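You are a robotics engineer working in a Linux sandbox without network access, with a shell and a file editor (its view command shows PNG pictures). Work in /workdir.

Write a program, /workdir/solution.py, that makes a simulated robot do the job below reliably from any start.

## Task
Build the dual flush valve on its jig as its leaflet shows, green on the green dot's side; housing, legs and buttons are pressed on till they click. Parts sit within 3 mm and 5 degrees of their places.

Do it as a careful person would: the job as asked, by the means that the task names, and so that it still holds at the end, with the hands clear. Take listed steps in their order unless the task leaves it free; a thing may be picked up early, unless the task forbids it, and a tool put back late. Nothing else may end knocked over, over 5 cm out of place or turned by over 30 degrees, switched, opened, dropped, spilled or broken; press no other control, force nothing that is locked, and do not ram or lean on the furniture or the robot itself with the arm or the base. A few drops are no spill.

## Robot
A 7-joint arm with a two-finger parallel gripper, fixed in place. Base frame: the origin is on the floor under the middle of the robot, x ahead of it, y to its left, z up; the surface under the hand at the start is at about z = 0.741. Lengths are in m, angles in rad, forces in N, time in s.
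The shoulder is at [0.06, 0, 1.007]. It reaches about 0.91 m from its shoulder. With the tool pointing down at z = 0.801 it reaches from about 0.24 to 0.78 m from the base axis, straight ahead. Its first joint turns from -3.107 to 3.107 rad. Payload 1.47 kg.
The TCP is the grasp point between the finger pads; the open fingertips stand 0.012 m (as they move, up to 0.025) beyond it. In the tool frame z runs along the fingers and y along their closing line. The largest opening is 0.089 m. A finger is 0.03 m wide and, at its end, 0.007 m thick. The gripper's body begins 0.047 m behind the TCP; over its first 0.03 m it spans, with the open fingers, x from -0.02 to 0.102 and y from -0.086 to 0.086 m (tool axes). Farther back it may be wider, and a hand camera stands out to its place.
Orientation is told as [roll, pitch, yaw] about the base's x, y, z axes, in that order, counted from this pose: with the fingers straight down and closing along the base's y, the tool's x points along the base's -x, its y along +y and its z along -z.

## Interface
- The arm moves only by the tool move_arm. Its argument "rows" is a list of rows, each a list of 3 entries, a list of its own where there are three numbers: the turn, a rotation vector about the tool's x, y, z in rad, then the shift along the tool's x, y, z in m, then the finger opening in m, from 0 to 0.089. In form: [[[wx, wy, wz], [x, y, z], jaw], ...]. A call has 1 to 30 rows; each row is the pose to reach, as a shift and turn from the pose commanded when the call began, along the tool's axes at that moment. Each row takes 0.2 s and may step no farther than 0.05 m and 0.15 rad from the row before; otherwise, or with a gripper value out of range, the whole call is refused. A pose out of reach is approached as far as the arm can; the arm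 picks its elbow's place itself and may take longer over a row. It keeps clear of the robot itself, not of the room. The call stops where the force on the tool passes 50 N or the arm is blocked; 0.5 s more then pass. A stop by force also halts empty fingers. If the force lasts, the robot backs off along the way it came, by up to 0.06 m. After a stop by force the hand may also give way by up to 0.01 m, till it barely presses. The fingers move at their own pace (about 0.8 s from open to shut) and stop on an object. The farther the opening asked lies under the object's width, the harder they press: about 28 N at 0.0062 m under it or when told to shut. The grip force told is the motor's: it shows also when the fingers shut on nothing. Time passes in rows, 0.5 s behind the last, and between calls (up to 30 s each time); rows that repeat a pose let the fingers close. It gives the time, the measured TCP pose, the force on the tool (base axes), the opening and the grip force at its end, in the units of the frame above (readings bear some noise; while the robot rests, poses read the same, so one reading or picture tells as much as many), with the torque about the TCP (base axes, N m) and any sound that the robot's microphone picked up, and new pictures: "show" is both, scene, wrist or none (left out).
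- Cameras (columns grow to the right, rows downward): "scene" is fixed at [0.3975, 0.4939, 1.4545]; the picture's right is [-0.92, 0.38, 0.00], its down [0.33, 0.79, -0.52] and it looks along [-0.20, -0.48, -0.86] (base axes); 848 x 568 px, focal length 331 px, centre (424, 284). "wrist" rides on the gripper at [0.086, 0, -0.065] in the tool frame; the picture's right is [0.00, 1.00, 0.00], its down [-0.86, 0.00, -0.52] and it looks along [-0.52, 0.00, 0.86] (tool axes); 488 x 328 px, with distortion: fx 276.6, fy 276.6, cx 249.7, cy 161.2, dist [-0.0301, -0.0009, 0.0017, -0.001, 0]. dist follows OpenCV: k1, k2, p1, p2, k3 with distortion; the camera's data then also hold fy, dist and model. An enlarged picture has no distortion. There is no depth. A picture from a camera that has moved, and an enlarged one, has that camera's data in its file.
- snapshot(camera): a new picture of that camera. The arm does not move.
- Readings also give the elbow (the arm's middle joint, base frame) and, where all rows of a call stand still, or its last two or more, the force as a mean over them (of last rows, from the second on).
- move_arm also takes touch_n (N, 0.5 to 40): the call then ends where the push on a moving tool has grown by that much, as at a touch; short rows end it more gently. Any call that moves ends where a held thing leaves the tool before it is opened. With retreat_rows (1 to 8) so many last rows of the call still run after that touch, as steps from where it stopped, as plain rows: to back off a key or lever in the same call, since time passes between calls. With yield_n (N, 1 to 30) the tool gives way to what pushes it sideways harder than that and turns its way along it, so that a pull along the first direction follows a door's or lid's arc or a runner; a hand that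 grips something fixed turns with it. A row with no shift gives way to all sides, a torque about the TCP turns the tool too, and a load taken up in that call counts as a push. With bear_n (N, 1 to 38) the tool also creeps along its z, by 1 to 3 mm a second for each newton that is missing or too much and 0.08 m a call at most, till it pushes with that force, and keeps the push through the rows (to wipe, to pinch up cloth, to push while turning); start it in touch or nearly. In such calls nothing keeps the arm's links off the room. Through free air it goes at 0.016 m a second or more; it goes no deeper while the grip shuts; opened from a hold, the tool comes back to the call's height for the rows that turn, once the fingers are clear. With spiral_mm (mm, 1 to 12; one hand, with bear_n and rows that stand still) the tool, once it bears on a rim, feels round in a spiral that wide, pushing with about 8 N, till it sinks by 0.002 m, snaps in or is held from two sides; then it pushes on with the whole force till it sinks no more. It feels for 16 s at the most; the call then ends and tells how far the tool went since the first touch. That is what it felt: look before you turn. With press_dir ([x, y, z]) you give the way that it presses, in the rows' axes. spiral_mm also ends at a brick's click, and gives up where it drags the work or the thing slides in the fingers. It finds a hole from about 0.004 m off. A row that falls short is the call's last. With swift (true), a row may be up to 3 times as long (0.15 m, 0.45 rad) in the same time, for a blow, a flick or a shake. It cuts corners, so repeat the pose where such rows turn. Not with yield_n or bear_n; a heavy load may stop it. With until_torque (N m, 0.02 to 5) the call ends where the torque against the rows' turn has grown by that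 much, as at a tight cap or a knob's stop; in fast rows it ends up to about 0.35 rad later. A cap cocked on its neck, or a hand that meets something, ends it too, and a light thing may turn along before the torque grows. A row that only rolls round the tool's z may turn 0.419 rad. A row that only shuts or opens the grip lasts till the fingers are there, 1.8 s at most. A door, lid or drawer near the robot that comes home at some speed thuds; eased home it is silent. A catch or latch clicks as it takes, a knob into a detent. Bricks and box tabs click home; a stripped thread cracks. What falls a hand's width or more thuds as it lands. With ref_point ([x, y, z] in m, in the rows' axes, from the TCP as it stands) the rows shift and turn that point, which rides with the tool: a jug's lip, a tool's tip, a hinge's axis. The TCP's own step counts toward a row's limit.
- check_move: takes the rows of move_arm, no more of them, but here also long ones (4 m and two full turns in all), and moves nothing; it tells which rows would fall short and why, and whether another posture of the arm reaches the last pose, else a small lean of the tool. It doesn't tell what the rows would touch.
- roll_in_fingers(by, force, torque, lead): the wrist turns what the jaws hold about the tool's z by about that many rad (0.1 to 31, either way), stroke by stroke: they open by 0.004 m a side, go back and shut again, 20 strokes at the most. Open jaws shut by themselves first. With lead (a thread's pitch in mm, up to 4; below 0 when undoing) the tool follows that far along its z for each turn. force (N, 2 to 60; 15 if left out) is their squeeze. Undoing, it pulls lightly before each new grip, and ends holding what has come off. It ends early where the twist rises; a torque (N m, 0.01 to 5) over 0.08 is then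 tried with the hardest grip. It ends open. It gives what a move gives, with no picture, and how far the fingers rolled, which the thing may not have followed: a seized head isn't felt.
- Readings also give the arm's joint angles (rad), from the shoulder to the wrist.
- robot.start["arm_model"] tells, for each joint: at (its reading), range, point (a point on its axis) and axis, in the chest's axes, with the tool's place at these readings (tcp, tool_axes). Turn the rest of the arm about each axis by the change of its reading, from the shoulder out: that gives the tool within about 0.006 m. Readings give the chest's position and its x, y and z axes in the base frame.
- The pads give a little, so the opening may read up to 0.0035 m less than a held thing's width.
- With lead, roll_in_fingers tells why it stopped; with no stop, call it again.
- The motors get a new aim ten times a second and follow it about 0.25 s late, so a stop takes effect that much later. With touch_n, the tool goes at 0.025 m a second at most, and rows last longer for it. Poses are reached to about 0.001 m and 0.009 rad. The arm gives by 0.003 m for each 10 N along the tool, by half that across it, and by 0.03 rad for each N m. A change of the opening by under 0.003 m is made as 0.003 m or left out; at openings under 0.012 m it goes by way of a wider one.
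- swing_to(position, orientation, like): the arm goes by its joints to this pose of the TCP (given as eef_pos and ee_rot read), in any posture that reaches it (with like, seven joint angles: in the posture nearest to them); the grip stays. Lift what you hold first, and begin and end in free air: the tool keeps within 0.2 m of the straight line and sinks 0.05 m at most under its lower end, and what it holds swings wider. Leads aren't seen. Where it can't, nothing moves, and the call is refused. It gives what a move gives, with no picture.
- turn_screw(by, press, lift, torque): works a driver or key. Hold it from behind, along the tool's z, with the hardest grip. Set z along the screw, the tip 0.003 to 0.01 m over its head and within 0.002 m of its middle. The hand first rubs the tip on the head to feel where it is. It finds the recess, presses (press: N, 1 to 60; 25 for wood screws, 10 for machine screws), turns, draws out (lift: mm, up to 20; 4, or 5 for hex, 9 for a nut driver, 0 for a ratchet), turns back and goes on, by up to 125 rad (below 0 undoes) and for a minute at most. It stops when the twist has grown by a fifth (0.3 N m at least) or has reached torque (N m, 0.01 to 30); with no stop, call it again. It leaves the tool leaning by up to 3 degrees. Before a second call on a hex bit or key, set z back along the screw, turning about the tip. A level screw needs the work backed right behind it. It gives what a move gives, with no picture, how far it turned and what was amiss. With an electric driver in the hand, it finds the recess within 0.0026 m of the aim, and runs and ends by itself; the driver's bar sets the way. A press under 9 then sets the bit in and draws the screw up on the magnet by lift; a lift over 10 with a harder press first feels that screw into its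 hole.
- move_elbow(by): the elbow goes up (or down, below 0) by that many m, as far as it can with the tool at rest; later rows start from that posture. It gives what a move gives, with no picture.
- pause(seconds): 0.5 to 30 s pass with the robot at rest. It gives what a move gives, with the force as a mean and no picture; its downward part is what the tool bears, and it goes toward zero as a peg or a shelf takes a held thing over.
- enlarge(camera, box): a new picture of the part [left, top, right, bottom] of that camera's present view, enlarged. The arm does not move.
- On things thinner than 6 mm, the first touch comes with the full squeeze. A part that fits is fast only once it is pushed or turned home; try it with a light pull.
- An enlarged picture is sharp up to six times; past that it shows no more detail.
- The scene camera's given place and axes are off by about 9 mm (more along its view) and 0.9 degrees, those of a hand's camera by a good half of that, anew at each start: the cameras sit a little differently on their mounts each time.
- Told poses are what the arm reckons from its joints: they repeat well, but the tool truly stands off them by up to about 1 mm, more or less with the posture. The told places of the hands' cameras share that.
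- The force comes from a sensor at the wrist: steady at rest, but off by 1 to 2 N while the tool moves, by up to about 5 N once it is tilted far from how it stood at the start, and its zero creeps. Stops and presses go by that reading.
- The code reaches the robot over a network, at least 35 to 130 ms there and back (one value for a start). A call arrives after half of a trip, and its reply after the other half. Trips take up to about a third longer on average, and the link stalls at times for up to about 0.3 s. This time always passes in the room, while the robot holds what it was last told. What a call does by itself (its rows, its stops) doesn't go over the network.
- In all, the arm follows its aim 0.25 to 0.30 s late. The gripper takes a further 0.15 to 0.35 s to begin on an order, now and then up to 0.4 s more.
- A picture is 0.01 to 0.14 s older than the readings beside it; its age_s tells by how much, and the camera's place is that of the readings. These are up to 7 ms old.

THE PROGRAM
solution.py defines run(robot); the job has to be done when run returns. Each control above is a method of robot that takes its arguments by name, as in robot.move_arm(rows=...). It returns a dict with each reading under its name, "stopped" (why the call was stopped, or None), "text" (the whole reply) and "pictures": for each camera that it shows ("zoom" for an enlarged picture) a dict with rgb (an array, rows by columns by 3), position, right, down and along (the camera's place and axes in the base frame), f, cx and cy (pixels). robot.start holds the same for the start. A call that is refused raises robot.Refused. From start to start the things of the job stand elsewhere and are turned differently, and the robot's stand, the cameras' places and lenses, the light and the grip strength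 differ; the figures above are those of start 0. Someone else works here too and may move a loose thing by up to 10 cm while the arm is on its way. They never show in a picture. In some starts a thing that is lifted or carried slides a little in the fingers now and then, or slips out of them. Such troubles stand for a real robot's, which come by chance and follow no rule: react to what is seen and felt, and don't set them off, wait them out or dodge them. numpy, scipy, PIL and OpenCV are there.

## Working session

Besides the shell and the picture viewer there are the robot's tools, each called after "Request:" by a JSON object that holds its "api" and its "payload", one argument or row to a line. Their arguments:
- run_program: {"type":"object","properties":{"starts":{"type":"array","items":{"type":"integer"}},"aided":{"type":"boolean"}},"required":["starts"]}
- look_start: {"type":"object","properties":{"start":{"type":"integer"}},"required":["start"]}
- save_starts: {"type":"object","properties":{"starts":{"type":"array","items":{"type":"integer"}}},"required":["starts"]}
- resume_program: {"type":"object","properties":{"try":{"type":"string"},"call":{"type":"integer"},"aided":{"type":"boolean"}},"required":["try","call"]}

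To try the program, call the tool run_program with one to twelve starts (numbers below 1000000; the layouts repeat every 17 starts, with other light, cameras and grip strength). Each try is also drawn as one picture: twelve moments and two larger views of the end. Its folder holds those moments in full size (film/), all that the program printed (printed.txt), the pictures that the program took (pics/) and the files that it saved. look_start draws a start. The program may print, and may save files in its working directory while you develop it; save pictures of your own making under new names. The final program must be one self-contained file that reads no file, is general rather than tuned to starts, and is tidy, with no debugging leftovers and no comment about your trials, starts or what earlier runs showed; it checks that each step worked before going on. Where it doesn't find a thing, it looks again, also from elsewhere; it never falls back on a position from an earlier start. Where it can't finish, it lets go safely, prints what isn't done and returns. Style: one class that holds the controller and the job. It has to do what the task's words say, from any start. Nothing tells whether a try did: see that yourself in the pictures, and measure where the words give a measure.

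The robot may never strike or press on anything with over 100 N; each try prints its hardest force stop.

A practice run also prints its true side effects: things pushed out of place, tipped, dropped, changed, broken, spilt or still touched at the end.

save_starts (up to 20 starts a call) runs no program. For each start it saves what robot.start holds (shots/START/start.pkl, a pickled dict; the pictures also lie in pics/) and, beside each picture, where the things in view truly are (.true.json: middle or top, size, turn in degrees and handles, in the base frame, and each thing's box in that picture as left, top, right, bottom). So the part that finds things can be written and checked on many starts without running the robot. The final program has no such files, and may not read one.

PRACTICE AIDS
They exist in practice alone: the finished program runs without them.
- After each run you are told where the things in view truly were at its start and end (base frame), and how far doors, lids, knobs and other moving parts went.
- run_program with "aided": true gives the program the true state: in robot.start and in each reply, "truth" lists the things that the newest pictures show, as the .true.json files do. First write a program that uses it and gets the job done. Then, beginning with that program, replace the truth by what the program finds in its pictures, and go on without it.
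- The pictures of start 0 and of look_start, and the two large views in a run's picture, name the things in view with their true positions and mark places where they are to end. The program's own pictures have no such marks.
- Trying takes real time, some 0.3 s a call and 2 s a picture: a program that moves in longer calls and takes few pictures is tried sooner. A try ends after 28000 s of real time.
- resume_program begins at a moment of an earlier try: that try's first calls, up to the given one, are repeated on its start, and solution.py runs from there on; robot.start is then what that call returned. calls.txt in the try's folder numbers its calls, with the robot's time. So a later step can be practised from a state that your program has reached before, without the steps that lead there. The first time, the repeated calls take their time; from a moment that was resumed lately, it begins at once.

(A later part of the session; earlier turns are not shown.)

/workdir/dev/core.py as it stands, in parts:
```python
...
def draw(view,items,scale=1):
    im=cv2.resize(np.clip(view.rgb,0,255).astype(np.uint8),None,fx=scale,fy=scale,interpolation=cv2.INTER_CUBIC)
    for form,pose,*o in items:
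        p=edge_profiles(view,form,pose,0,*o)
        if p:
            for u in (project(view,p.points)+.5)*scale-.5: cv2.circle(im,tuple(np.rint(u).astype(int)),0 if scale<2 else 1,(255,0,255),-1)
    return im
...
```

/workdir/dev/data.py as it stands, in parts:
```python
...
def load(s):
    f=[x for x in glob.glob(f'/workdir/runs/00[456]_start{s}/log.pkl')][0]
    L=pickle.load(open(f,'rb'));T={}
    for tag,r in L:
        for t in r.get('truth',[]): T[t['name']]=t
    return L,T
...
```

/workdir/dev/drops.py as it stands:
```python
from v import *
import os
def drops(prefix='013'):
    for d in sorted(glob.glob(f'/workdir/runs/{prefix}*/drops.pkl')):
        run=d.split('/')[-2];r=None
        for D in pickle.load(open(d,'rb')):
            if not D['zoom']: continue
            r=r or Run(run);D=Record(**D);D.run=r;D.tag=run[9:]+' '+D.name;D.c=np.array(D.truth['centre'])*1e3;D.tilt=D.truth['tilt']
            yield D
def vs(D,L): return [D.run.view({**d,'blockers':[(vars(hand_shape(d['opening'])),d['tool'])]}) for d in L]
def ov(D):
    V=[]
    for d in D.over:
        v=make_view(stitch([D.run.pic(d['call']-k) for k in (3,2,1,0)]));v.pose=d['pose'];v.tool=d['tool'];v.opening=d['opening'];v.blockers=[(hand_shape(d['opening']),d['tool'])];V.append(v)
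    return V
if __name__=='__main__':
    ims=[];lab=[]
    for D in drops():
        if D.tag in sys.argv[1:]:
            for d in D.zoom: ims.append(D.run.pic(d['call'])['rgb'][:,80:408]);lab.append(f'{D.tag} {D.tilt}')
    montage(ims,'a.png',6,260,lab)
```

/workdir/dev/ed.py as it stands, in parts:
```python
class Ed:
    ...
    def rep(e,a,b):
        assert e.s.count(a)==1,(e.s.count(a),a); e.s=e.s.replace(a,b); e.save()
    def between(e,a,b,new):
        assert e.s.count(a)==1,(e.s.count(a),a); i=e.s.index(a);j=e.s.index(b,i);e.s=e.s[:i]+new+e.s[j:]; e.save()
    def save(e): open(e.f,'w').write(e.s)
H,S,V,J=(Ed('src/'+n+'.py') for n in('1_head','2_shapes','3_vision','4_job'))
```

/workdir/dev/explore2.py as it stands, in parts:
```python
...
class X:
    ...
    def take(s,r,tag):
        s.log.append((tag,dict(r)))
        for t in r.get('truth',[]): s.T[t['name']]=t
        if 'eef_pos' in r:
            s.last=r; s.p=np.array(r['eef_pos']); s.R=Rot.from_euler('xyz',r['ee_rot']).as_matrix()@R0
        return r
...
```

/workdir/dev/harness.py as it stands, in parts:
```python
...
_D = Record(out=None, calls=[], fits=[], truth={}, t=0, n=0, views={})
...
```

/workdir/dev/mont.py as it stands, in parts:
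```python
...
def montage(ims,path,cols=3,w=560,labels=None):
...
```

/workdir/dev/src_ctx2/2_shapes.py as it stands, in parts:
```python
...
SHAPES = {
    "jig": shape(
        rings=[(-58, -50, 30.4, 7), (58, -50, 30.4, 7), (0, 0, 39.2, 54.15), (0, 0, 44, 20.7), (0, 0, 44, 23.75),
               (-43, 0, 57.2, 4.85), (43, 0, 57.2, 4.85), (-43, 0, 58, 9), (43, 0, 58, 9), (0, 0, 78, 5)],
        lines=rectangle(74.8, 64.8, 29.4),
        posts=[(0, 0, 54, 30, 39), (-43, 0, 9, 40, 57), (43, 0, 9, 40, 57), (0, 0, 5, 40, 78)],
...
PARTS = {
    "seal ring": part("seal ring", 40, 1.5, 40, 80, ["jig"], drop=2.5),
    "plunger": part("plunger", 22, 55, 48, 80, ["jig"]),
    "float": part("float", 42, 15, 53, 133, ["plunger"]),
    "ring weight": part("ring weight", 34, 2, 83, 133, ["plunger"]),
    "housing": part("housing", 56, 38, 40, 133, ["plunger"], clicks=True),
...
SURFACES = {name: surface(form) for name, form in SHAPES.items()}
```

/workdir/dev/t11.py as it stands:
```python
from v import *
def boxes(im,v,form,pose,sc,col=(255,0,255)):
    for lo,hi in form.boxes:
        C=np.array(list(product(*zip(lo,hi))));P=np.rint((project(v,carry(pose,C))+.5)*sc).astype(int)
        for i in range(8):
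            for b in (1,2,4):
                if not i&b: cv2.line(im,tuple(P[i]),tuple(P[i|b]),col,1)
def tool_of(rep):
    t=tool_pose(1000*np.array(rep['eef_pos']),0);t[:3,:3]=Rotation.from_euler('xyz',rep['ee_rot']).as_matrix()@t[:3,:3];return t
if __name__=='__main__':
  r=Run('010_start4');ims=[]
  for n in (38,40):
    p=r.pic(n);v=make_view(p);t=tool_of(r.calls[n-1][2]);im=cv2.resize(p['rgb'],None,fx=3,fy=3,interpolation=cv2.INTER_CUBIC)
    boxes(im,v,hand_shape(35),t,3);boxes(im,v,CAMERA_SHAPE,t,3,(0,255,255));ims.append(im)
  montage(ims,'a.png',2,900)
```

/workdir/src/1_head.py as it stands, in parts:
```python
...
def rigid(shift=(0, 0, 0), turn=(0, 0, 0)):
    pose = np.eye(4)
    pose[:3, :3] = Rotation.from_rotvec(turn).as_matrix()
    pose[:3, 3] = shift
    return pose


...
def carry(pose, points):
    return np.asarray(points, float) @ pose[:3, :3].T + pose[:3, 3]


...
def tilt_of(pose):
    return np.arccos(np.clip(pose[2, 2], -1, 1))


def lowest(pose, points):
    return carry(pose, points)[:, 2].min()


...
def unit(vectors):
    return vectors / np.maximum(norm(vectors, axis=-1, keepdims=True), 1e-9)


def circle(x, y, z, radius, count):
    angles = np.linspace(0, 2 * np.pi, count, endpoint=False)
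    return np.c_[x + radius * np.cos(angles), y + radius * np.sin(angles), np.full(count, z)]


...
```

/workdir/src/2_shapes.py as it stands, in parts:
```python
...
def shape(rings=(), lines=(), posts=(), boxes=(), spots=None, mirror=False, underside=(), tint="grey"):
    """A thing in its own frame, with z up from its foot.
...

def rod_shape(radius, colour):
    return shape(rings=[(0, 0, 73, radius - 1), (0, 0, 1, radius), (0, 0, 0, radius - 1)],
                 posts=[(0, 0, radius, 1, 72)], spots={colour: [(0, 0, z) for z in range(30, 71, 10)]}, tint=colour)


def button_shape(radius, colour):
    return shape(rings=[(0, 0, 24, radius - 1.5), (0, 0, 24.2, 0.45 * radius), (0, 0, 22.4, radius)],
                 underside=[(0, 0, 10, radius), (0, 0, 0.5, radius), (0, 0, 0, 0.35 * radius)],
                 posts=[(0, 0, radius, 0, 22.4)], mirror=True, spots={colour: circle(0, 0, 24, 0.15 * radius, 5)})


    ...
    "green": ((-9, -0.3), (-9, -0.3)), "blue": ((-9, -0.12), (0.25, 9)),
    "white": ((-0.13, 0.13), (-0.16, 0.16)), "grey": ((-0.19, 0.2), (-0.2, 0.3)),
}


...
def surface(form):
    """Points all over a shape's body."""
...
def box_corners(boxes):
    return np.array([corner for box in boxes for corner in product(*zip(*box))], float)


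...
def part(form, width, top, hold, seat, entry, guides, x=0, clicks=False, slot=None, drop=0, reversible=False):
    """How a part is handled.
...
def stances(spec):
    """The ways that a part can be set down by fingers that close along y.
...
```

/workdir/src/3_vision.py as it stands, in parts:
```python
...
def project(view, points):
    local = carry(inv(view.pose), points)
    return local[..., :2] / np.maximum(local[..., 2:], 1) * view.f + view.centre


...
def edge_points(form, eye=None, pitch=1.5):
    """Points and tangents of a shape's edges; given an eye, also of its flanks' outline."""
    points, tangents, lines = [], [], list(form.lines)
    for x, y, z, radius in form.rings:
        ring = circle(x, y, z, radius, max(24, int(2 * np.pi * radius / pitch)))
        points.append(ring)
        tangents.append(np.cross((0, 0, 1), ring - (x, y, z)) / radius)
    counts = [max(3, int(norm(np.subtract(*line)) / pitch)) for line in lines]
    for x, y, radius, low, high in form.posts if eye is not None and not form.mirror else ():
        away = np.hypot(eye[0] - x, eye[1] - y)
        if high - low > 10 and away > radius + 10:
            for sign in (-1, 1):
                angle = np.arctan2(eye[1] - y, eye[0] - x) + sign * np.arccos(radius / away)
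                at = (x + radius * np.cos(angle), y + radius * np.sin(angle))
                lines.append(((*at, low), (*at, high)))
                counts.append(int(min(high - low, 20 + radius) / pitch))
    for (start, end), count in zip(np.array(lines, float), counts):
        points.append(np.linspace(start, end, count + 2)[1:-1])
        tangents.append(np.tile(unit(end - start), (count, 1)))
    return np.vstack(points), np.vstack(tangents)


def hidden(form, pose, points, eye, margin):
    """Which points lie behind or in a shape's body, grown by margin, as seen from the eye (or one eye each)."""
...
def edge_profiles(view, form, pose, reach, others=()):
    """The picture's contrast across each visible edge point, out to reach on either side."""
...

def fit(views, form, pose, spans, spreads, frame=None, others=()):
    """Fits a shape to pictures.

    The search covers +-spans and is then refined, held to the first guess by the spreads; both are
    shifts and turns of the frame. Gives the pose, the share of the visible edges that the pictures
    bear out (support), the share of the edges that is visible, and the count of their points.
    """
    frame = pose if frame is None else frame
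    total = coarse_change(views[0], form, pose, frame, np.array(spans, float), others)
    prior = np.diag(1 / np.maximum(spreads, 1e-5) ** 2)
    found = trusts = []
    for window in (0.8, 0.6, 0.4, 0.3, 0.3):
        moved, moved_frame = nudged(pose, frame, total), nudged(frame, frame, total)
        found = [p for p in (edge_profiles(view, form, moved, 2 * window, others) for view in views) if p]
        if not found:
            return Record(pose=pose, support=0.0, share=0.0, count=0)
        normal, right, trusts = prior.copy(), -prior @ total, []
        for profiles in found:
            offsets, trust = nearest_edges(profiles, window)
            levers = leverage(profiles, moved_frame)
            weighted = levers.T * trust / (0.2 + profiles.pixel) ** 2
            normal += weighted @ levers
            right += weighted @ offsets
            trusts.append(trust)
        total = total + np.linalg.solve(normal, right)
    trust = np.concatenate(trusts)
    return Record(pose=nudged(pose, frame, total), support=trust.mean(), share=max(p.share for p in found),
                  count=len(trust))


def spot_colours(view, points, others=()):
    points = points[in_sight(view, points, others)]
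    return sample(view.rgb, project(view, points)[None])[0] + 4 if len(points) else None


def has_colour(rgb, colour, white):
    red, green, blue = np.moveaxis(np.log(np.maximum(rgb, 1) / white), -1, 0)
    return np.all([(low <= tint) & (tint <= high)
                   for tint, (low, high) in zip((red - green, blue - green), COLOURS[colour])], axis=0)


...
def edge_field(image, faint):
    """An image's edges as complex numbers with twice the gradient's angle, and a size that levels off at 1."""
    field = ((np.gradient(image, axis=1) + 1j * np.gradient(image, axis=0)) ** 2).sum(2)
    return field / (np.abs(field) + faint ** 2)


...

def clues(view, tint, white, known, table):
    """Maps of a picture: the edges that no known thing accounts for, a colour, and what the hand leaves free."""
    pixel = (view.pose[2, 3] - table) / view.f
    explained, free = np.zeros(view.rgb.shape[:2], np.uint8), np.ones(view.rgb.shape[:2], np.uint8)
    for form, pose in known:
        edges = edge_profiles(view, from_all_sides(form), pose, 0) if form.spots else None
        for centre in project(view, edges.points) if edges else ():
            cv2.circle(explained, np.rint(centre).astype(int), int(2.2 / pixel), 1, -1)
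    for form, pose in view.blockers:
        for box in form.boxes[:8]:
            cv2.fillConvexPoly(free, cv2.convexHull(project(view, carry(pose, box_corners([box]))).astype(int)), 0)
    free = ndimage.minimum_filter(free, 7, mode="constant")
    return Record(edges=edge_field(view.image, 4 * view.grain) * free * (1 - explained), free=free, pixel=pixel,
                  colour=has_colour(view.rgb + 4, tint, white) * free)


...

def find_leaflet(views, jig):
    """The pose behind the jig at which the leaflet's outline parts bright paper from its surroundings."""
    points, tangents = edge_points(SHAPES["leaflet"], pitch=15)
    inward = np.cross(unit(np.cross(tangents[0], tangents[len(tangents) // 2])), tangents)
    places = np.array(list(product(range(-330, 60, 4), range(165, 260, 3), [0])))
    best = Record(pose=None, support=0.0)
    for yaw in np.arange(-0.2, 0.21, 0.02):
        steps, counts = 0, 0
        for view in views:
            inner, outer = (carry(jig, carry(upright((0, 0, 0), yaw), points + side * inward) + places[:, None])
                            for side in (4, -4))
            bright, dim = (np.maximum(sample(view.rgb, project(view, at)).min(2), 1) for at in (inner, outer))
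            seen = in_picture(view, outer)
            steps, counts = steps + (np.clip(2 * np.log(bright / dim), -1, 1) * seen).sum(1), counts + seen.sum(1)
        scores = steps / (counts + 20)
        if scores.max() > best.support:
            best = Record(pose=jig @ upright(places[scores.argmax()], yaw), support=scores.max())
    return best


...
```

View /workdir/dev/a.png

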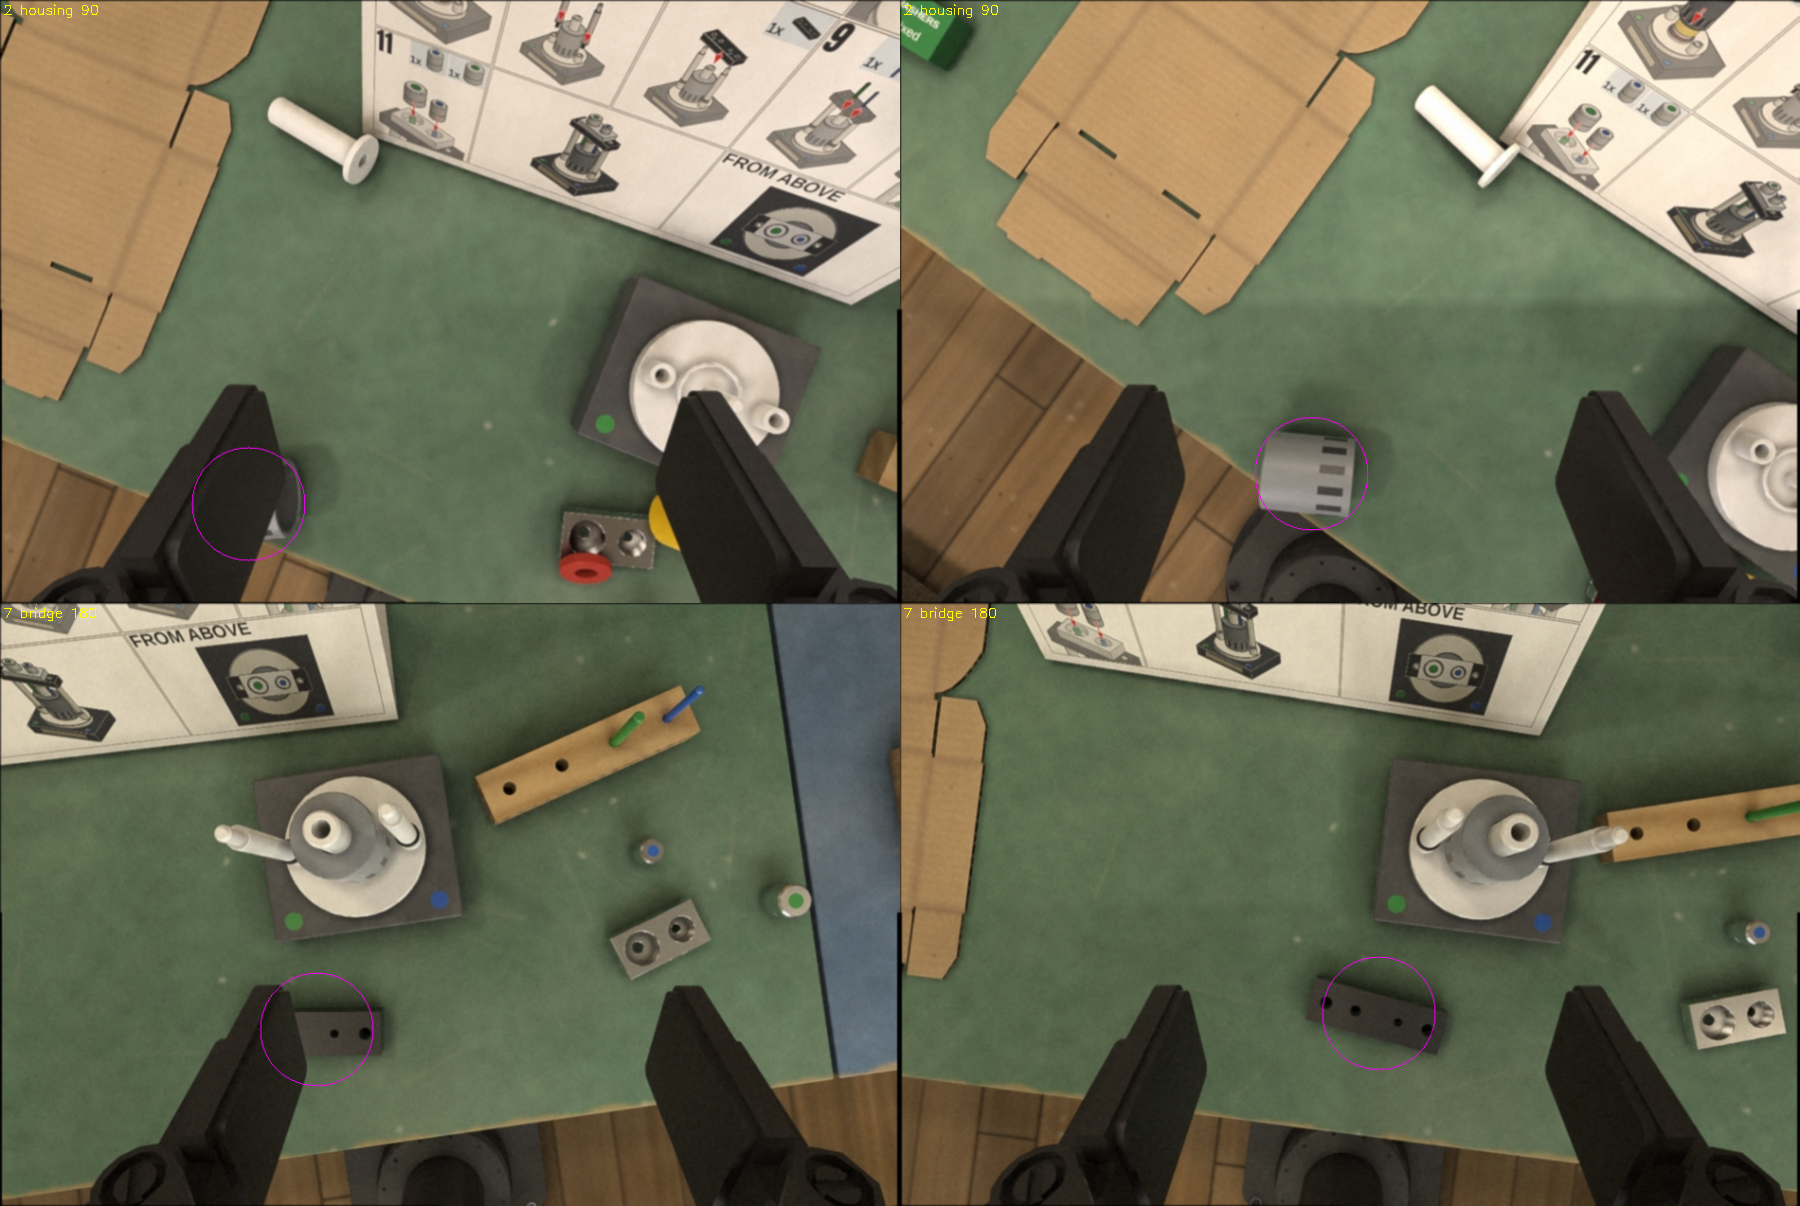

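```bash
cd /workdir/dev; ls ../runs; cat ev.py; for r in ../runs/011* ../runs/012*; do echo $r; python3 ev.py $(basename $r) 2>&1 | cut -c1-220 | grep -i -E "left|out|slip" ; done
```

```text
002_start6
003_start6
004_start1
005_start0
005_start2
005_start3
005_start4
005_start5
005_start6
005_start7
005_start8
006_start10
006_start11
006_start12
006_start13
006_start14
006_start15
006_start16
006_start9
007_start3
007_start5
008_start5
009_start5
010_start4
011_start1
011_start2
011_start3
011_start5
011_start6
011_start8
012_start0
012_start12
012_start13
012_start16
012_start4
012_start9
013_start1
013_start10
013_start11
013_start2
013_start5
013_start7
# in-hand truth history: slides and slip-outs
from t11 import *
import core,re,os
for d in sorted(sum((glob.glob(f'/workdir/runs/{a}*') for a in sys.argv[1:]),[])):
    name=os.path.basename(d);r=Run(name);L=open(d+'/log.txt').read().splitlines();cur=None;out=[]
    for l in L:
        w=l.split()
        if len(w)>2 and w[1]=='==': cur=' '.join(w[2:-1])
        if len(w)>2 and w[1]=='gripped':
            n0=int(w[0]);ref=None;t0=r.calls[n0][2]['time_s'];jaw0=r.calls[n0][1]['rows'][-1][2];last=np.zeros(3)
            for n in range(n0,len(r.calls)):
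                c,kw,rep=r.calls[n]
                if c!='move_arm': continue
                if kw['rows'][-1][2]>jaw0: break
                T=tool_of(rep);ts=[t for t in rep.get('truth',[]) if t['name']==core._NM[cur]]
                if ts:
                    t=min(ts,key=lambda t:norm(np.array(t['centre'])*1000-T[:3,3]));p=carry(inv(T),np.array(t['centre'])*1000)
                    if ref is None: ref=p
                if 'left' in str(rep['stopped']) or 'held' in str(rep['stopped']):
                    out.append(f"{cur} OUT@{n} +{rep['time_s']-t0:.1f}s row {re.findall(r'row (\d+)',rep['stopped'])}/{len(kw['rows'])} moved {(T-tool_of(r.calls[n0][2]))[:3,3].round()} {rep.get('heard')}");break
                if ts and norm(p-ref-last)>2: out.append(f"{cur} slide@{n} +{rep['time_s']-t0:.1f}s {(p-ref-last).round(1)} tilt {t['tilt']}{' touch' if 'touch_n' in kw else ''}");last=p-ref
    print(name,'; '.join(' '.join(o.split()) for o in out))
../runs/011_start1
011_start1 green rod slide@224 +18.0s [ 0.3 -1.6 1.6] tilt 2; blue rod OUT@247 +6.7s row ['20']/22 moved [-160. 210. 186.] thud
../runs/011_start2
011_start2 first leg OUT@130 +6.9s row ['19']/22 moved [-79. 68. 140.] thud
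../runs/011_start3
011_start3 housing OUT@103 +4.7s row ['12']/22 moved [ 60. -44. 163.] thud
../runs/011_start5
../runs/011_start6
011_start6 float slide@75 +6.6s [-0. 0.6 -4.8] tilt 0; ring weight OUT@91 +3.6s row ['8']/22 moved [ -1. 0. 163.] thud
../runs/011_start8
../runs/012_start0
012_start0 blue button OUT@282 +10.5s row ['15']/22 moved [ 0. 0. 104.] thud
../runs/012_start12
../runs/012_start13
012_start13 green button slide@250 +12.0s [-0.8 2.3 -0.5] tilt 0; blue button OUT@276 +4.4s row ['10']/22 moved [ -0. -0. 125.] thud
../runs/012_start16
../runs/012_start4
012_start4 seal ring OUT@44 +3.8s row ['8']/20 moved [78. 8. 41.] None; bezel OUT@256 +3.3s row ['8']/22 moved [ 3. 5. 25.] None
../runs/012_start9
012_start9 housing OUT@126 +5.5s row ['17']/22 moved [185. -26. 143.] None
```

```bash
cd /workdir/dev; cat ed.py; python3 - <<'E'
from ed import *
H.between('def shape(','def from_all_sides','''def shape(rings=(), lines=(), posts=(), boxes=(), spots=None, flank=20, underside=(), tint="grey"):
''') if 0 else None
E
grep -n "def shape" -r ../src; cat > t20.py <<'E'
from drops import *
# colour statistics of the fallen parts
for D in drops():
    V=vs(D,D.zoom);o=[]
    for v in V:
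        u=project(v,D.c).round().astype(int);r=max(int(2*v.f/330),2) if 'rod' in D.name else int(5*v.f/330)
        p=np.median(v.rgb[u[1]-r:u[1]+r,u[0]-r:u[0]+r].reshape(-1,3),0)+4;l=np.log(p/D.white);m=np.log((np.median(v.rgb.reshape(-1,3),0)+4)/D.white)
        o.append([l[0]-l[1],l[2]-l[1],l[1],m[0]-m[1],m[2]-m[1],m[1]])
    print(D.name,D.tag.split()[0],np.median(o,0))
E
python3 t20.py | sort | grep -v -E "seal|float|weight"
```

```text
class Ed:
    def __init__(e,f): e.f='/workdir/'+f; e.s=open(e.f).read()
    def rep(e,a,b):
        assert e.s.count(a)==1,(e.s.count(a),a); e.s=e.s.replace(a,b); e.save()
    def between(e,a,b,new):
        assert e.s.count(a)==1,(e.s.count(a),a); i=e.s.index(a);j=e.s.index(b,i);e.s=e.s[:i]+new+e.s[j:]; e.save()
    def save(e): open(e.f,'w').write(e.s)
H,S,V,J=(Ed('src/'+n+'.py') for n in('1_head','2_shapes','3_vision','4_job'))
../src/2_shapes.py:3:def shape(rings=(), lines=(), posts=(), boxes=(), spots=None, mirror=False, underside=(), tint="grey"):
bezel 1 [ 0.02 -0.03 -0.52 -0.11 -0.1  -0.86]
bezel 10 [-0.   -0.03 -0.55 -0.16 -0.11 -0.77]
bezel 11 [-0.2  -0.18 -0.97 -0.19 -0.17 -0.69]
blue button 1 [ 0.01 -0.04 -0.67 -0.06 -0.06 -0.86]
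blue button 10 [ 0.   -0.03 -0.36 -0.22 -0.16 -0.63]
blue button 11 [ 0.01 -0.03 -0.23 -0.2  -0.17 -0.68]
blue button 7 [ 0.01  0.07 -0.6  -0.21 -0.15 -0.58]
blue rod 1 [-0.41  0.57 -0.91 -0.2  -0.15 -0.87]
blue rod 10 [-0.4   0.53 -0.91 -0.07 -0.05 -0.85]
blue rod 11 [-0.47  0.58 -1.02 -0.18 -0.15 -0.68]
blue rod 2 [-0.46  0.58 -0.72 -0.13  0.06 -0.6 ]
blue rod 5 [-0.44  0.59 -0.76 -0.21 -0.13 -0.69]
blue rod 7 [-0.48  0.61 -0.94 -0.17 -0.11 -0.88]
bridge 1 [ 0.    0.04 -1.09 -0.13 -0.1  -0.83]
bridge 10 [-0.    0.   -1.29 -0.2  -0.14 -0.79]
bridge 11 [ 0.02 -0.   -1.26 -0.16 -0.02 -0.64]
bridge 2 [ 0.01 -0.01 -1.38 -0.18 -0.16 -0.73]
bridge 5 [ 0.01 -0.01 -1.12 -0.2  -0.14 -0.72]
bridge 7 [ 0.02 -0.02 -1.3  -0.22 -0.17 -0.74]
first leg 1 [ 0.   -0.04 -0.38 -0.15 -0.12 -0.82]
first leg 10 [-0.01  0.01  0.01 -0.18 -0.12 -0.7 ]
first leg 11 [ 0.02 -0.01 -0.02 -0.19 -0.16 -0.77]
first leg 2 [ 0.01 -0.01 -0.05 -0.17 -0.16 -0.64]
first leg 5 [-0.03  0.02  0.06 -0.23 -0.17 -0.68]
green button 1 [ 0.02 -0.04 -0.41 -0.11 -0.09 -0.89]
green button 10 [ 0.   -0.03 -0.27 -0.19 -0.13 -0.6 ]
green button 11 [-0.4  -0.44 -0.55 -0.19 -0.18 -0.71]
green button 7 [ 0.02 -0.04 -0.54 -0.2  -0.15 -0.82]
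green rod 1 [-0.6  -0.53 -0.48 -0.21 -0.17 -0.69]
green rod 10 [-0.64 -0.54 -0.49 -0.31 -0.32 -0.48]
green rod 11 [-0.63 -0.59 -0.38 -0.2  -0.17 -0.63]
green rod 2 [-0.6  -0.52 -0.4  -0.22 -0.17 -0.61]
green rod 5 [-0.61 -0.55 -0.5  -0.21 -0.17 -0.75]
green rod 7 [-0.67 -0.61 -0.61 -0.21 -0.18 -0.81]
housing 1 [-0.03  0.02 -0.32 -0.21 -0.17 -0.57]
housing 11 [-0.03  0.04 -0.47 -0.19 -0.16 -0.7 ]
housing 2 [-0.03  0.03 -0.39 -0.19 -0.17 -0.7 ]
plunger 1 [ 0.01  0.    0.1  -0.21 -0.17 -0.7 ]
plunger 10 [-0.01  0.01  0.01 -0.09 -0.07 -0.9 ]
plunger 11 [-0.01  0.01  0.12 -0.22 -0.17 -0.66]
plunger 2 [-0.06 -0.    0.11 -0.22 -0.18 -0.56]
second leg 1 [-0.01  0.02 -0.1  -0.14 -0.12 -0.87]
second leg 10 [ 0.   -0.01 -0.04 -0.2  -0.12 -0.66]
second leg 11 [ 0.03 -0.02 -0.19 -0.2  -0.18 -0.84]
second leg 2 [-0.02  0.02  0.06 -0.2  -0.16 -0.57]
second leg 5 [-0.09  0.03  0.12 -0.21 -0.13 -0.58]
```

```bash
cd /workdir/dev; python3 - <<'E'
from ed import *
S.between('def shape(','def rod_shape','''def shape(rings=(), lines=(), posts=(), boxes=(), spots=None, flank=20, underside=(), tint="plain"):
    """A thing in its own frame, with z up from its foot.

    rings (x, y, z, radius) and lines (from, to) are its edges, and the rings of its underside show only
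    once it has fallen over. posts (x, y, radius, low, high) and boxes (low corner, high corner) are its
    body, tint is the body's colour and spots are points by their colour. flank is about the most length
    that a post's outline counts for; upright, a mirror-bright post shows its surroundings and has none.
    """
    return Record(rings=rings, lines=lines, posts=posts, boxes=boxes, spots=spots or {}, flank=flank,
                  underside=underside, tint=tint)


def from_all_sides(form):
    """A shape with the edges that it shows when it lies in any way."""
    lines = [line for start, end in form.lines
             for line in ((start, end), ((*start[:2], 0), (*end[:2], 0)), ((*start[:2], 0), start))]
    return shape([*form.rings, *form.underside], lines, form.posts, form.boxes, form.spots, 100, tint=form.tint)


''')
S.s=S.s.replace('mirror=True','flank=0');S.save()
S.rep('''"grey": ((-0.19, 0.2), (-0.2, 0.3)),
''','''"grey": ((-0.19, 0.2), (-0.2, 0.3)),
    "plain": ((-0.1, 0.09), (-0.11, 0.12)),
''')
V.rep('if eye is not None and not form.mirror else ()','if eye is not None and form.flank else ()')
V.rep('min(high - low, 20 + radius)','min(high - low, form.flank + radius)')
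V.between('def clues(','def find_leaflet','''def silhouette(view, form, pose):
    """The pixels that a shape's body covers."""
    mask = np.zeros(view.rgb.shape[:2], np.uint8)
    solids = [box_corners([box]) for box in form.boxes]
    solids += [np.r_[circle(x, y, low, radius, 16), circle(x, y, high, radius, 16)]
               for x, y, radius, low, high in form.posts]
    for corners in solids:
        if lowest(inv(view.pose) @ pose, corners) > 5:
            cv2.fillConvexPoly(mask, cv2.convexHull(project(view, carry(pose, corners)).astype(np.int32)), 1)
    return mask > 0


def clues(view, form, white, places):
    """Maps of a picture for finding a fallen part: its colours, and the edges that nothing known accounts for."""
    pixel = (view.pose[2, 3] - places["bench"][2, 3]) / view.f
    colour = np.any([has_colour(view.rgb + 4, tint, white) for tint in {form.tint, *form.spots} - {"grey", "white"}], 0)
    unexplained, colour = np.ones(colour.shape, np.float32), np.float32(colour)
    for name, pose in places.items():
        covered = ndimage.maximum_filter(silhouette(view, SHAPES[name], pose), int(3 / pixel))
        colour[covered] *= 0.6 if SHAPES[name].spots else 0
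        edges = edge_profiles(view, from_all_sides(SHAPES[name]), pose, 0) if SHAPES[name].spots else None
        for centre in project(view, edges.points) if edges else ():
            cv2.circle(unexplained, np.rint(centre).astype(int), int(1.8 / pixel), 0.2, -1)
    free = ndimage.minimum_filter(~silhouette(view, *view.blockers[0]), 9, mode="constant")
    edges = edge_field(view.image, 4 * view.grain) * unexplained * ndimage.maximum_filter(colour * free, int(3 / pixel))
    return Record(view=view, edges=edges * free, colour=colour, free=free, pixel=pixel)


def outlooks(form, count=200):
    """What a shape shows to eyes all round it: points spread along its edges, a step on from each, and its body."""
    heights, angles = 1 - (np.arange(count) + 0.5) * 2 / count, 2.39996 * np.arange(count)
    ways = np.c_[np.sqrt(1 - heights[:, None] ** 2) * np.c_[np.cos(angles), np.sin(angles)], heights]
    body, shown = surface(form), []
    body = body.mean(0) + 0.75 * (body - body.mean(0))[np.linspace(0, len(body) - 1, 16).astype(int)]
    for way in ways:
        points, tangents = edge_points(form, 400 * way + body.mean(0), 1)
        lengths = np.cumsum(norm(np.cross(tangents, way), axis=1) * np.minimum(norm(np.gradient(points, axis=0), axis=1), 1)
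                            * ~hidden(form, np.eye(4), points, 400 * way + body.mean(0), -0.3))
        picks = np.searchsorted(lengths, (np.arange(48) + 0.5) / 48 * lengths[-1])
        shown.append(np.r_[points[picks], points[picks] + tangents[picks], body].T)
    return Record(ways=np.float32(ways), points=np.float32(shown))


def likeness(maps, sights, poses, blur):
    """For many poses of a shape at once, how well a picture's blurred clues match its edges and its colour."""
    spread, view = blur / maps.pixel, maps.view
    edges = spread * ndimage.gaussian_filter(maps.edges, spread, truncate=2.5)
    edges, colour = edges / (np.abs(edges) + 0.7), ndimage.gaussian_filter(maps.colour, spread / 3)
    scores = []
    for local in np.array_split(np.float32(inv(view.pose) @ poses), len(poses) // 2000 + 1):
        eyes = -np.einsum("nij,ni->nj", local[:, :3, :3], local[:, :3, 3])
        points = local[:, :3, :3] @ sights.points[(eyes @ sights.ways.T).argmax(1)] + local[:, :3, 3:]
        pixels = (points[:, 0] + 1j * points[:, 1]) * (view.f / points[:, 2]) + complex(*view.centre + 0.5)
        cells = np.ravel_multi_index((pixels.imag.astype(int), pixels.real.astype(int)), edges.shape, mode="clip")
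        slants, free = (pixels[:, 48:96] - pixels[:, :48]) ** 2, maps.free.take(cells)
        match = -(edges.take(cells[:, :48]) * slants.conj()).real / (np.abs(slants) + 1e-6)
        tinted = np.maximum(colour.take(cells[:, 96:]), ~free[:, 96:]).mean(1)
        scores.append(np.c_[(match * free[:, :48]).mean(1) * np.minimum(0.4 + tinted, 1), free[:, :48].mean(1)])
    return np.concatenate(scores).T


def sift(name, clue_maps, middles, random):
    """Breeds a crowd of guesses at the pose of a fallen part's middle down to the likeliest poses of the part."""
    middle, sights = PARTS[name].middle, outlooks(from_all_sides(SHAPES[name]))
    size = norm(SURFACES[name] - middle[:3, 3], axis=1).max()
    for blur, count in ((3, 500), (3, 300), (2.5, 200), (2, 120), (1.5, 80), (1.2, 60), (1, 40), (0.8, 24)):
        match, seen = sum(likeness(maps, sights, middles @ inv(middle), blur) for maps in clue_maps)
        scores, kept = match / (seen + 0.5), []
        marks = np.c_[middles[:, :3, 3], 15 * middles[:, :3, 2], 15 * middles[:, :3, 0] * (not PARTS[name].round)]
        for index in np.argsort(-scores)[:6000]:
            if len(kept) < count and norm(marks[kept] - marks[index], axis=1).min(initial=99) > 7:
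                kept.append(index)
        best = [Record(pose=middles[index] @ inv(middle), support=scores[index]) for index in kept]
        middles = np.repeat(middles[kept], 6000 // count, axis=0)
        steps = random.normal(0, blur, (len(middles), 6)) * random.random((len(middles), 1))
        steps[::6000 // count] = 0
        middles[:, :3, 3] += steps[:, :3] * (1.3, 1.3, 2)
        middles[:, :3, :3] = Rotation.from_rotvec(steps[:, 3:] * (2.5, 2.5, 1.3) / size).as_matrix() @ middles[:, :3, :3]
    return best


def scatter(name, clue_maps, supports, random, count=80000):
    """Poses of a part's middle as it might lie or lean on the supporting points, most where clues are dense."""
    spec = PARTS[name]
    hull = SURFACES[name][ConvexHull(SURFACES[name]).vertices] - spec.middle[:3, 3]
    promise = 1e-9
    for maps in clue_maps:
        density = ndimage.uniform_filter(np.abs(maps.edges) ** 3, int((spec.width + 8) / maps.pixel), mode="constant")
        pixels = project(maps.view, supports + (0, 0, min(spec.width, spec.top) / 2))
        promise = np.maximum(promise, ndimage.map_coordinates(density, pixels.T[::-1], order=0))
    rests = np.array([stance.pose[:3, :3] for stance in stances(spec)])
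    leans = random.normal(0, 0.4, (count, 3)) * (random.random((count, 1)) < 0.4)
    middles = np.tile(np.eye(4), (count, 1, 1))
    middles[:, :3, :3] = (Rotation.from_rotvec(np.outer(random.uniform(-np.pi, np.pi, count), (0, 0, 1)))
                          * Rotation.from_rotvec(leans)).as_matrix() @ random.choice(rests, count)
    middles[:, :3, 3] = random.choice(supports, count, p=promise / promise.sum()) + random.normal(0, 1, (count, 3))
    middles[:, 2, 3] -= (np.float32(middles[:, 2, :3]) @ np.float32(hull.T)).min(1)
    return middles


''')
E
cat > t18.py <<'E'
from drops import *
import time
def supports(D):
    bench=D.places['bench'];grid=carry(bench,np.array(list(product(range(-560,560,4),range(-260,290,4),[0]))))
    tops=np.vstack([carry(p,SURFACES[n]) for n,p in D.places.items() if n not in('bench','leaflet',D.name)])
    return np.vstack([grid,tops])
if __name__=='__main__':
  k,m=map(int,sys.argv[1:3]);prev={}
  for i,D in enumerate(drops()):
    old=prev.setdefault(D.tag.split()[0],[]);old.append(D)
    if i%m!=k or sys.argv[3:] and D.tag not in sys.argv[3:]: continue
    t0=time.time();V=ov(D);rng=np.random.default_rng(0);known={n:p for n,p in D.places.items() if n!=D.name}
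    maps=[clues(v,SHAPES[D.name],D.white,known) for v in V];mid=PARTS[D.name].middle
    R=sift(D.name,maps,scatter(D.name,maps,supports(D),rng),rng)
    C=[(r.pose@mid)[:3,3] for r in R]
    # hits on parts dropped earlier (unknown in this dataset) do not count
    K=[(r,norm(c-D.c)) for r,c in zip(R,C) if norm(c-D.c)<25 or not any(norm(c-o.c)<PARTS[o.name].top/2+25 for o in old[:-1])]
    true=[r.support for r,e in K if e<25][:1];false=[(r.support,e) for r,e in K if e>=25][:1]
    print(D.name,D.tag.split()[0],D.tilt,'%.0fs'%(time.time()-t0),'OK' if K and K[0][1]<25 else 'BAD',np.round(true,2),np.round(false,2).ravel(),flush=True)
E
export OMP_NUM_THREADS=1 OPENBLAS_NUM_THREADS=1; (python3 t18.py 0 2 > o0.txt &  python3 t18.py 1 2 > o1.txt; wait); cat o0.txt o1.txt | sort | tr -s ' '; cat o0.txt o1.txt | grep -c OK
```

```text
bezel 1 180 1s OK [0.39] []
bezel 10 0 1s OK [0.4] []
bezel 11 90 1s OK [0.28] []
blue button 1 90 1s OK [0.3] []
blue button 10 90 1s BAD [] []
blue button 11 90 1s BAD [] []
blue button 7 0 1s BAD [0.22] [ 0.23 306.25]
blue rod 1 90 1s OK [0.43] []
blue rod 10 90 1s OK [0.43] []
blue rod 11 90 1s OK [0.42] [ 0.38 26.3 ]
blue rod 2 90 1s OK [0.42] [ 0.38 32.9 ]
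blue rod 5 90 1s OK [0.43] []
blue rod 7 90 1s OK [0.39] []
bridge 1 163 1s BAD [] []
bridge 10 0 1s BAD [] []
bridge 11 180 1s OK [0.31] []
bridge 2 90 2s OK [0.31] []
bridge 5 180 2s OK [0.31] []
bridge 7 180 2s OK [0.29] [ 0.23 130.89]
first leg 1 0 2s OK [0.29] []
first leg 10 98 1s BAD [] []
first leg 11 91 2s OK [0.32] []
first leg 2 91 2s OK [0.28] [ 0.23 27.02]
first leg 5 91 2s OK [0.34] [ 0.23 27.98]
float 1 90 2s OK [0.42] []
float 10 0 1s OK [0.45] []
float 2 23 1s OK [0.42] []
green button 1 90 1s OK [0.3] []
green button 10 90 1s BAD [] []
green button 11 0 1s OK [0.32] []
green button 7 90 1s BAD [0.21] [ 0.22 190.73]
green rod 1 90 1s OK [0.42] []
green rod 10 68 1s OK [0.24] []
green rod 11 90 1s OK [0.41] []
green rod 2 103 1s OK [0.34] []
green rod 5 90 1s OK [0.41] []
green rod 7 90 2s OK [0.37] []
housing 1 90 1s OK [0.26] [ 0.2 27.85]
housing 11 0 1s OK [0.34] []
housing 2 90 1s OK [0.27] [ 0.2 27.06]
plunger 1 97 2s OK [0.4] [ 0.24 30.92]
plunger 10 97 2s OK [0.37] [ 0.3 27.09]
plunger 11 97 1s OK [0.41] [ 0.29 25.2 ]
plunger 2 97 2s OK [0.39] [ 0.26 25.84]
ring weight 1 180 1s BAD [] []
ring weight 10 0 1s OK [0.45] []
ring weight 11 180 1s OK [0.43] []
ring weight 2 180 1s OK [0.41] []
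seal ring 1 0 2s OK [0.44] []
seal ring 10 0 1s OK [0.45] []
seal ring 11 0 2s OK [0.44] []
seal ring 2 141 1s OK [0.34] []
second leg 1 72 2s OK [0.24] []
second leg 10 91 1s OK [0.34] [ 0.27 32.19]
second leg 11 91 2s OK [0.33] []
second leg 2 91 2s OK [0.32] []
second leg 5 91 2s OK [0.24] []
48
```

```bash
cd /workdir/dev; python3 - <<'E'
from ed import *
V.rep('def find_leaflet','''def dots_shown(views, form, pose, white):
    """How many of a shape's coloured dots the pictures show where a pose puts them, less those that they do not."""
    total = 0.0
    for view, colour in product(views, {"green", "blue"} & set(form.spots)):
        points = carry(pose, form.spots[colour])
        rgb = spot_colours(view, points) if unit(view.pose[:3, 3] - points[0]) @ pose[:3, 2] > 0.12 else None
        total += 0 if rgb is None else 2 * has_colour(rgb, colour, white).mean() - 1
    return total


def fit_freely(name, views, guesses, white, others):
    """The best fit of a part that lies in any way, from guesses that may have it the wrong way round."""
    spec, form = PARTS[name], from_all_sides(SHAPES[name])
    halves = np.pi * np.eye(4, 3, -1)[:1 if spec.reversible else 2 if spec.round else 4]
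    fits = []
    for guess, half in product(guesses, halves):
        found = Record(pose=guess @ spec.middle @ rigid(turn=half) @ inv(spec.middle))
        for windows in (2, 1.5, 1.2), (0.8, 0.6, 0.4, 0.3):
            found = fit(views, form, found.pose, np.zeros(6), (3, 3, 3, 0.2, 0.2, 0.2 * (not spec.round)),
                        found.pose @ spec.middle, others, windows)
        found.merit = found.support + 0.04 * dots_shown(views, form, found.pose, white) * (not spec.reversible)
        fits.append(found)
    _D.all = fits  #D
    return max(fits, key=lambda found: found.merit)


def find_leaflet''')
V.rep('def fit(views, form, pose, spans, spreads, frame=None, others=()):','def fit(views, form, pose, spans, spreads, frame=None, others=(), windows=(0.8, 0.6, 0.4, 0.3, 0.3)):')
V.rep('for window in (0.8, 0.6, 0.4, 0.3, 0.3):','for window in windows:')
E
cat > t21.py <<'E'
from t18 import *
out={};old={}
k,m=map(int,sys.argv[1:3])
for D in drops():
    s=D.tag.split()[0]
    if m>1 and (s in('1','10'))!=k: continue
    if sys.argv[3:] and D.tag not in sys.argv[3:]: continue
    t0=time.time();V=vs(D,D.zoom);rng=np.random.default_rng(0);known={n:p for n,p in D.places.items() if n!=D.name};known.update(old.setdefault(s,{}))
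    maps=[clues(v,SHAPES[D.name],D.white,known) for v in V];mid=PARTS[D.name].middle
    D.places=known;P=supports(D);P=P[norm(P[:,:2]-D.c[:2]-rng.normal(0,5,2),axis=1)<30]
    R=sift(D.name,maps,scatter(D.name,maps,P,rng),rng)
    f=fit_freely(D.name,V,[r.pose for r in R[:3]],D.white,[(SHAPES[n],p) for n,p in known.items()])
    e=(f.pose@mid)[:3,3]-D.c
    import core
    alt=max([g.merit for g in core._D.all if (g.pose[:3,2]@f.pose[:3,2]<.9 or not PARTS[D.name].round and g.pose[:3,0]@f.pose[:3,0]<.9) and not PARTS[D.name].reversible],default=0)
    print(D.name,s,'%.0fs'%(time.time()-t0),'tilt',D.tilt,'%.0f'%np.degrees(tilt_of(f.pose)),'sift %.2f sup %.2f merit %.2f alt %.2f'%(R[0].support,f.support,f.merit,alt),e.round(1),'low %.1f'%(lowest(f.pose,SURFACES[D.name])-D.table),flush=True)
    out[D.tag]=f.pose;old[s][D.name]=f.pose
if not sys.argv[3:]: pickle.dump(out,open(f'poses{k}.pkl','wb'))
E
export OMP_NUM_THREADS=1 OPENBLAS_NUM_THREADS=1; (python3 t21.py 0 2 > o0.txt &  python3 t21.py 1 2 > o1.txt; wait); cat o0.txt o1.txt | sort | tr -s ' '
```

```text
bezel 1 4s tilt 180 180 sift 0.38 sup 0.73 merit 0.73 alt 0.71 [-0.1 -0.4 0.3] low 0.6
bezel 10 5s tilt 0 180 sift 0.46 sup 0.72 merit 0.72 alt 0.71 [-0.2 -0.6 0.6] low 0.0
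bezel 11 4s tilt 90 74 sift 0.21 sup 0.37 merit 0.37 alt 0.37 [-9. 13.4 2.9] low -0.5
blue button 1 2s tilt 90 91 sift 0.38 sup 0.64 merit 0.68 alt 0.52 [ 0.6 -0.1 0.7] low 0.7
blue button 10 2s tilt 90 83 sift 0.26 sup 0.47 merit 0.43 alt 0.39 [ 7.2 -3.6 8.2] low 7.0
blue button 11 2s tilt 90 111 sift 0.26 sup 0.41 merit 0.41 alt 0.39 [-3.2 5.5 8.4] low 6.2
blue button 7 2s tilt 0 0 sift 0.31 sup 0.79 merit 0.91 alt 0.60 [-1.6 0.9 0.1] low 0.2
blue rod 1 2s tilt 90 90 sift 0.58 sup 0.81 merit 0.81 alt 0.00 [ 0. -0.2 -0. ] low -0.1
blue rod 10 2s tilt 90 90 sift 0.57 sup 0.78 merit 0.78 alt 0.00 [-0.3 -0.4 1. ] low 0.9
blue rod 11 2s tilt 90 90 sift 0.59 sup 0.67 merit 0.67 alt 0.00 [-0.8 -1.9 -0.6] low 0.1
blue rod 2 2s tilt 90 90 sift 0.53 sup 0.65 merit 0.65 alt 0.00 [-0.6 1. 0.3] low -0.1
blue rod 5 2s tilt 90 90 sift 0.59 sup 0.86 merit 0.86 alt 0.00 [1. 0.1 0.7] low 1.0
blue rod 7 2s tilt 90 90 sift 0.56 sup 0.82 merit 0.82 alt 0.00 [-1.3 0.9 -0.3] low -0.3
bridge 1 5s tilt 163 163 sift 0.34 sup 0.73 merit 0.73 alt 0.65 [ 0.2 -0.1 0.4] low 0.5
bridge 10 5s tilt 0 0 sift 0.41 sup 0.83 merit 0.99 alt 0.82 [-0.1 -0.7 0.8] low 0.7
bridge 11 5s tilt 180 180 sift 0.34 sup 0.76 merit 0.76 alt 0.70 [-0.5 -0.7 -0.4] low 0.0
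bridge 2 5s tilt 90 90 sift 0.33 sup 0.59 merit 0.67 alt 0.49 [-0.3 0.2 0.6] low 0.2
bridge 5 5s tilt 180 180 sift 0.39 sup 0.82 merit 0.82 alt 0.73 [-0.1 0.5 0. ] low 0.1
bridge 7 5s tilt 180 180 sift 0.33 sup 0.75 merit 0.75 alt 0.67 [-1.7 0.3 0.1] low -0.0
first leg 1 2s tilt 0 0 sift 0.40 sup 0.71 merit 0.71 alt 0.59 [0.1 0.1 0.9] low 3.0
first leg 10 2s tilt 98 98 sift 0.31 sup 0.71 merit 0.71 alt 0.61 [ 0.1 -0.8 1.3] low 36.5
first leg 11 3s tilt 91 92 sift 0.41 sup 0.67 merit 0.67 alt 0.62 [-1. -1.5 -1.1] low -0.6
first leg 2 3s tilt 91 92 sift 0.36 sup 0.52 merit 0.52 alt 0.50 [-0.4 0.9 -0.4] low -1.0
first leg 5 3s tilt 91 91 sift 0.43 sup 0.70 merit 0.70 alt 0.62 [-0.1 0.6 0.3] low 0.7
float 1 2s tilt 90 89 sift 0.50 sup 0.67 merit 0.67 alt 0.00 [ 1. -0.5 0.7] low 0.5
float 10 2s tilt 0 0 sift 0.61 sup 0.88 merit 0.88 alt 0.00 [-0.5 -0.8 0.7] low 1.7
float 2 2s tilt 23 23 sift 0.54 sup 0.54 merit 0.54 alt 0.00 [-0.3 -0.1 0. ] low 0.7
green button 1 2s tilt 90 109 sift 0.28 sup 0.48 merit 0.48 alt 0.42 [ 3.7 -4.6 9.8] low 6.8
green button 10 3s tilt 90 87 sift 0.34 sup 0.50 merit 0.46 alt 0.42 [-1.2 -2.1 6.9] low 5.9
green button 11 2s tilt 0 0 sift 0.37 sup 0.78 merit 0.90 alt 0.61 [-0.4 -0.7 0.2] low 0.9
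green button 7 2s tilt 90 78 sift 0.24 sup 0.38 merit 0.34 alt 0.33 [-1.1 7.6 0.9] low -0.4
green rod 1 2s tilt 90 90 sift 0.55 sup 0.78 merit 0.78 alt 0.00 [-0.4 -0.3 0.6] low 0.8
green rod 10 2s tilt 68 68 sift 0.33 sup 0.71 merit 0.71 alt 0.00 [ 0.3 -0.3 0.5] low 40.6
green rod 11 2s tilt 90 90 sift 0.53 sup 0.79 merit 0.79 alt 0.00 [-0.1 -2.4 -0.1] low 0.6
green rod 2 2s tilt 103 76 sift 0.48 sup 0.72 merit 0.72 alt 0.00 [-0.5 1. 0.9] low 0.3
green rod 5 2s tilt 90 90 sift 0.56 sup 0.76 merit 0.76 alt 0.00 [ 1.2 -0.3 0. ] low 0.3
green rod 7 2s tilt 90 90 sift 0.49 sup 0.80 merit 0.80 alt 0.00 [-1. 0. -0.1] low 0.1
housing 1 3s tilt 90 91 sift 0.37 sup 0.54 merit 0.54 alt 0.52 [ 0.2 -0.4 0.7] low 0.4
housing 11 3s tilt 0 0 sift 0.47 sup 0.70 merit 0.70 alt 0.52 [-0.1 -1.3 -1.2] low 0.4
housing 2 3s tilt 90 88 sift 0.36 sup 0.46 merit 0.46 alt 0.45 [-1.3 0.6 0.9] low -0.3
plunger 1 3s tilt 97 96 sift 0.48 sup 0.63 merit 0.63 alt 0.49 [ 0.5 -0.2 0.1] low 0.4
plunger 10 3s tilt 97 96 sift 0.51 sup 0.57 merit 0.57 alt 0.48 [-0.3 0. 0.5] low 0.9
plunger 11 3s tilt 97 96 sift 0.52 sup 0.64 merit 0.64 alt 0.49 [ 0.8 -0.5 -0.5] low 0.5
plunger 2 3s tilt 97 96 sift 0.50 sup 0.61 merit 0.61 alt 0.45 [-1.4 0.9 -0.7] low -0.8
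ring weight 1 2s tilt 180 0 sift 0.40 sup 0.76 merit 0.76 alt 0.00 [0.1 0.1 0.5] low 40.5
ring weight 10 2s tilt 0 0 sift 0.57 sup 0.67 merit 0.67 alt 0.00 [ 0.7 -0.3 0.5] low 0.4
ring weight 11 2s tilt 180 1 sift 0.56 sup 0.73 merit 0.73 alt 0.00 [-0.7 -0.6 0.7] low 1.3
ring weight 2 2s tilt 180 180 sift 0.55 sup 0.62 merit 0.62 alt 0.00 [-0.7 -0.3 0.6] low 0.4
seal ring 1 2s tilt 0 180 sift 0.61 sup 0.74 merit 0.74 alt 0.00 [-0.3 -0.5 0.7] low 0.8
seal ring 10 2s tilt 0 180 sift 0.63 sup 0.89 merit 0.89 alt 0.00 [-0.6 -0.9 0.4] low 0.4
seal ring 11 2s tilt 0 1 sift 0.63 sup 0.82 merit 0.82 alt 0.00 [-0.1 -1.5 -0.4] low 0.8
seal ring 2 2s tilt 141 142 sift 0.45 sup 0.53 merit 0.53 alt 0.00 [-0.7 0.1 0.3] low 0.2
second leg 1 3s tilt 72 73 sift 0.26 sup 0.62 merit 0.62 alt 0.54 [0.3 0. 0.9] low 24.1
second leg 10 3s tilt 91 92 sift 0.39 sup 0.64 merit 0.64 alt 0.58 [-1. -0.9 0.8] low 0.6
second leg 11 2s tilt 91 92 sift 0.39 sup 0.61 merit 0.61 alt 0.56 [-0.6 -1.4 -1.1] low -0.4
second leg 2 3s tilt 91 92 sift 0.39 sup 0.58 merit 0.58 alt 0.51 [0.3 0.8 0.3] low -0.2
second leg 5 3s tilt 91 91 sift 0.40 sup 0.69 merit 0.69 alt 0.59 [ 0.1 0.2 -0. ] low 0.3
```

```bash
cd /workdir/dev; cat > t22.py <<'E'
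from drops import *
P={**pickle.load(open('poses0.pkl','rb')),**pickle.load(open('poses1.pkl','rb'))}
if __name__=='__main__':
  ims=[];lab=[]
  for D in drops():
    if D.tag in sys.argv[1:]:
        for v in vs(D,D.zoom):
            im=draw(v,[] if 'raw' in sys.argv else [(from_all_sides(SHAPES[D.name]),P[D.tag])]);u=project(v,D.c).astype(int);r=int(1.15*norm(SURFACES[D.name]-PARTS[D.name].middle[:3,3],axis=1).max()*v.f/norm(v.pose[:3,3]-D.c))
            im=cv2.getRectSubPix(im,(2*r,2*r),tuple(map(float,u)));ims.append(im);lab.append(D.tag)
  montage(ims,'a.png',6,250,lab)
E
python3 t22.py raw '1 blue button' '10 blue button' '11 blue button' '1 green button' '10 green button' '7 green button'
```

```text
(no output)
```

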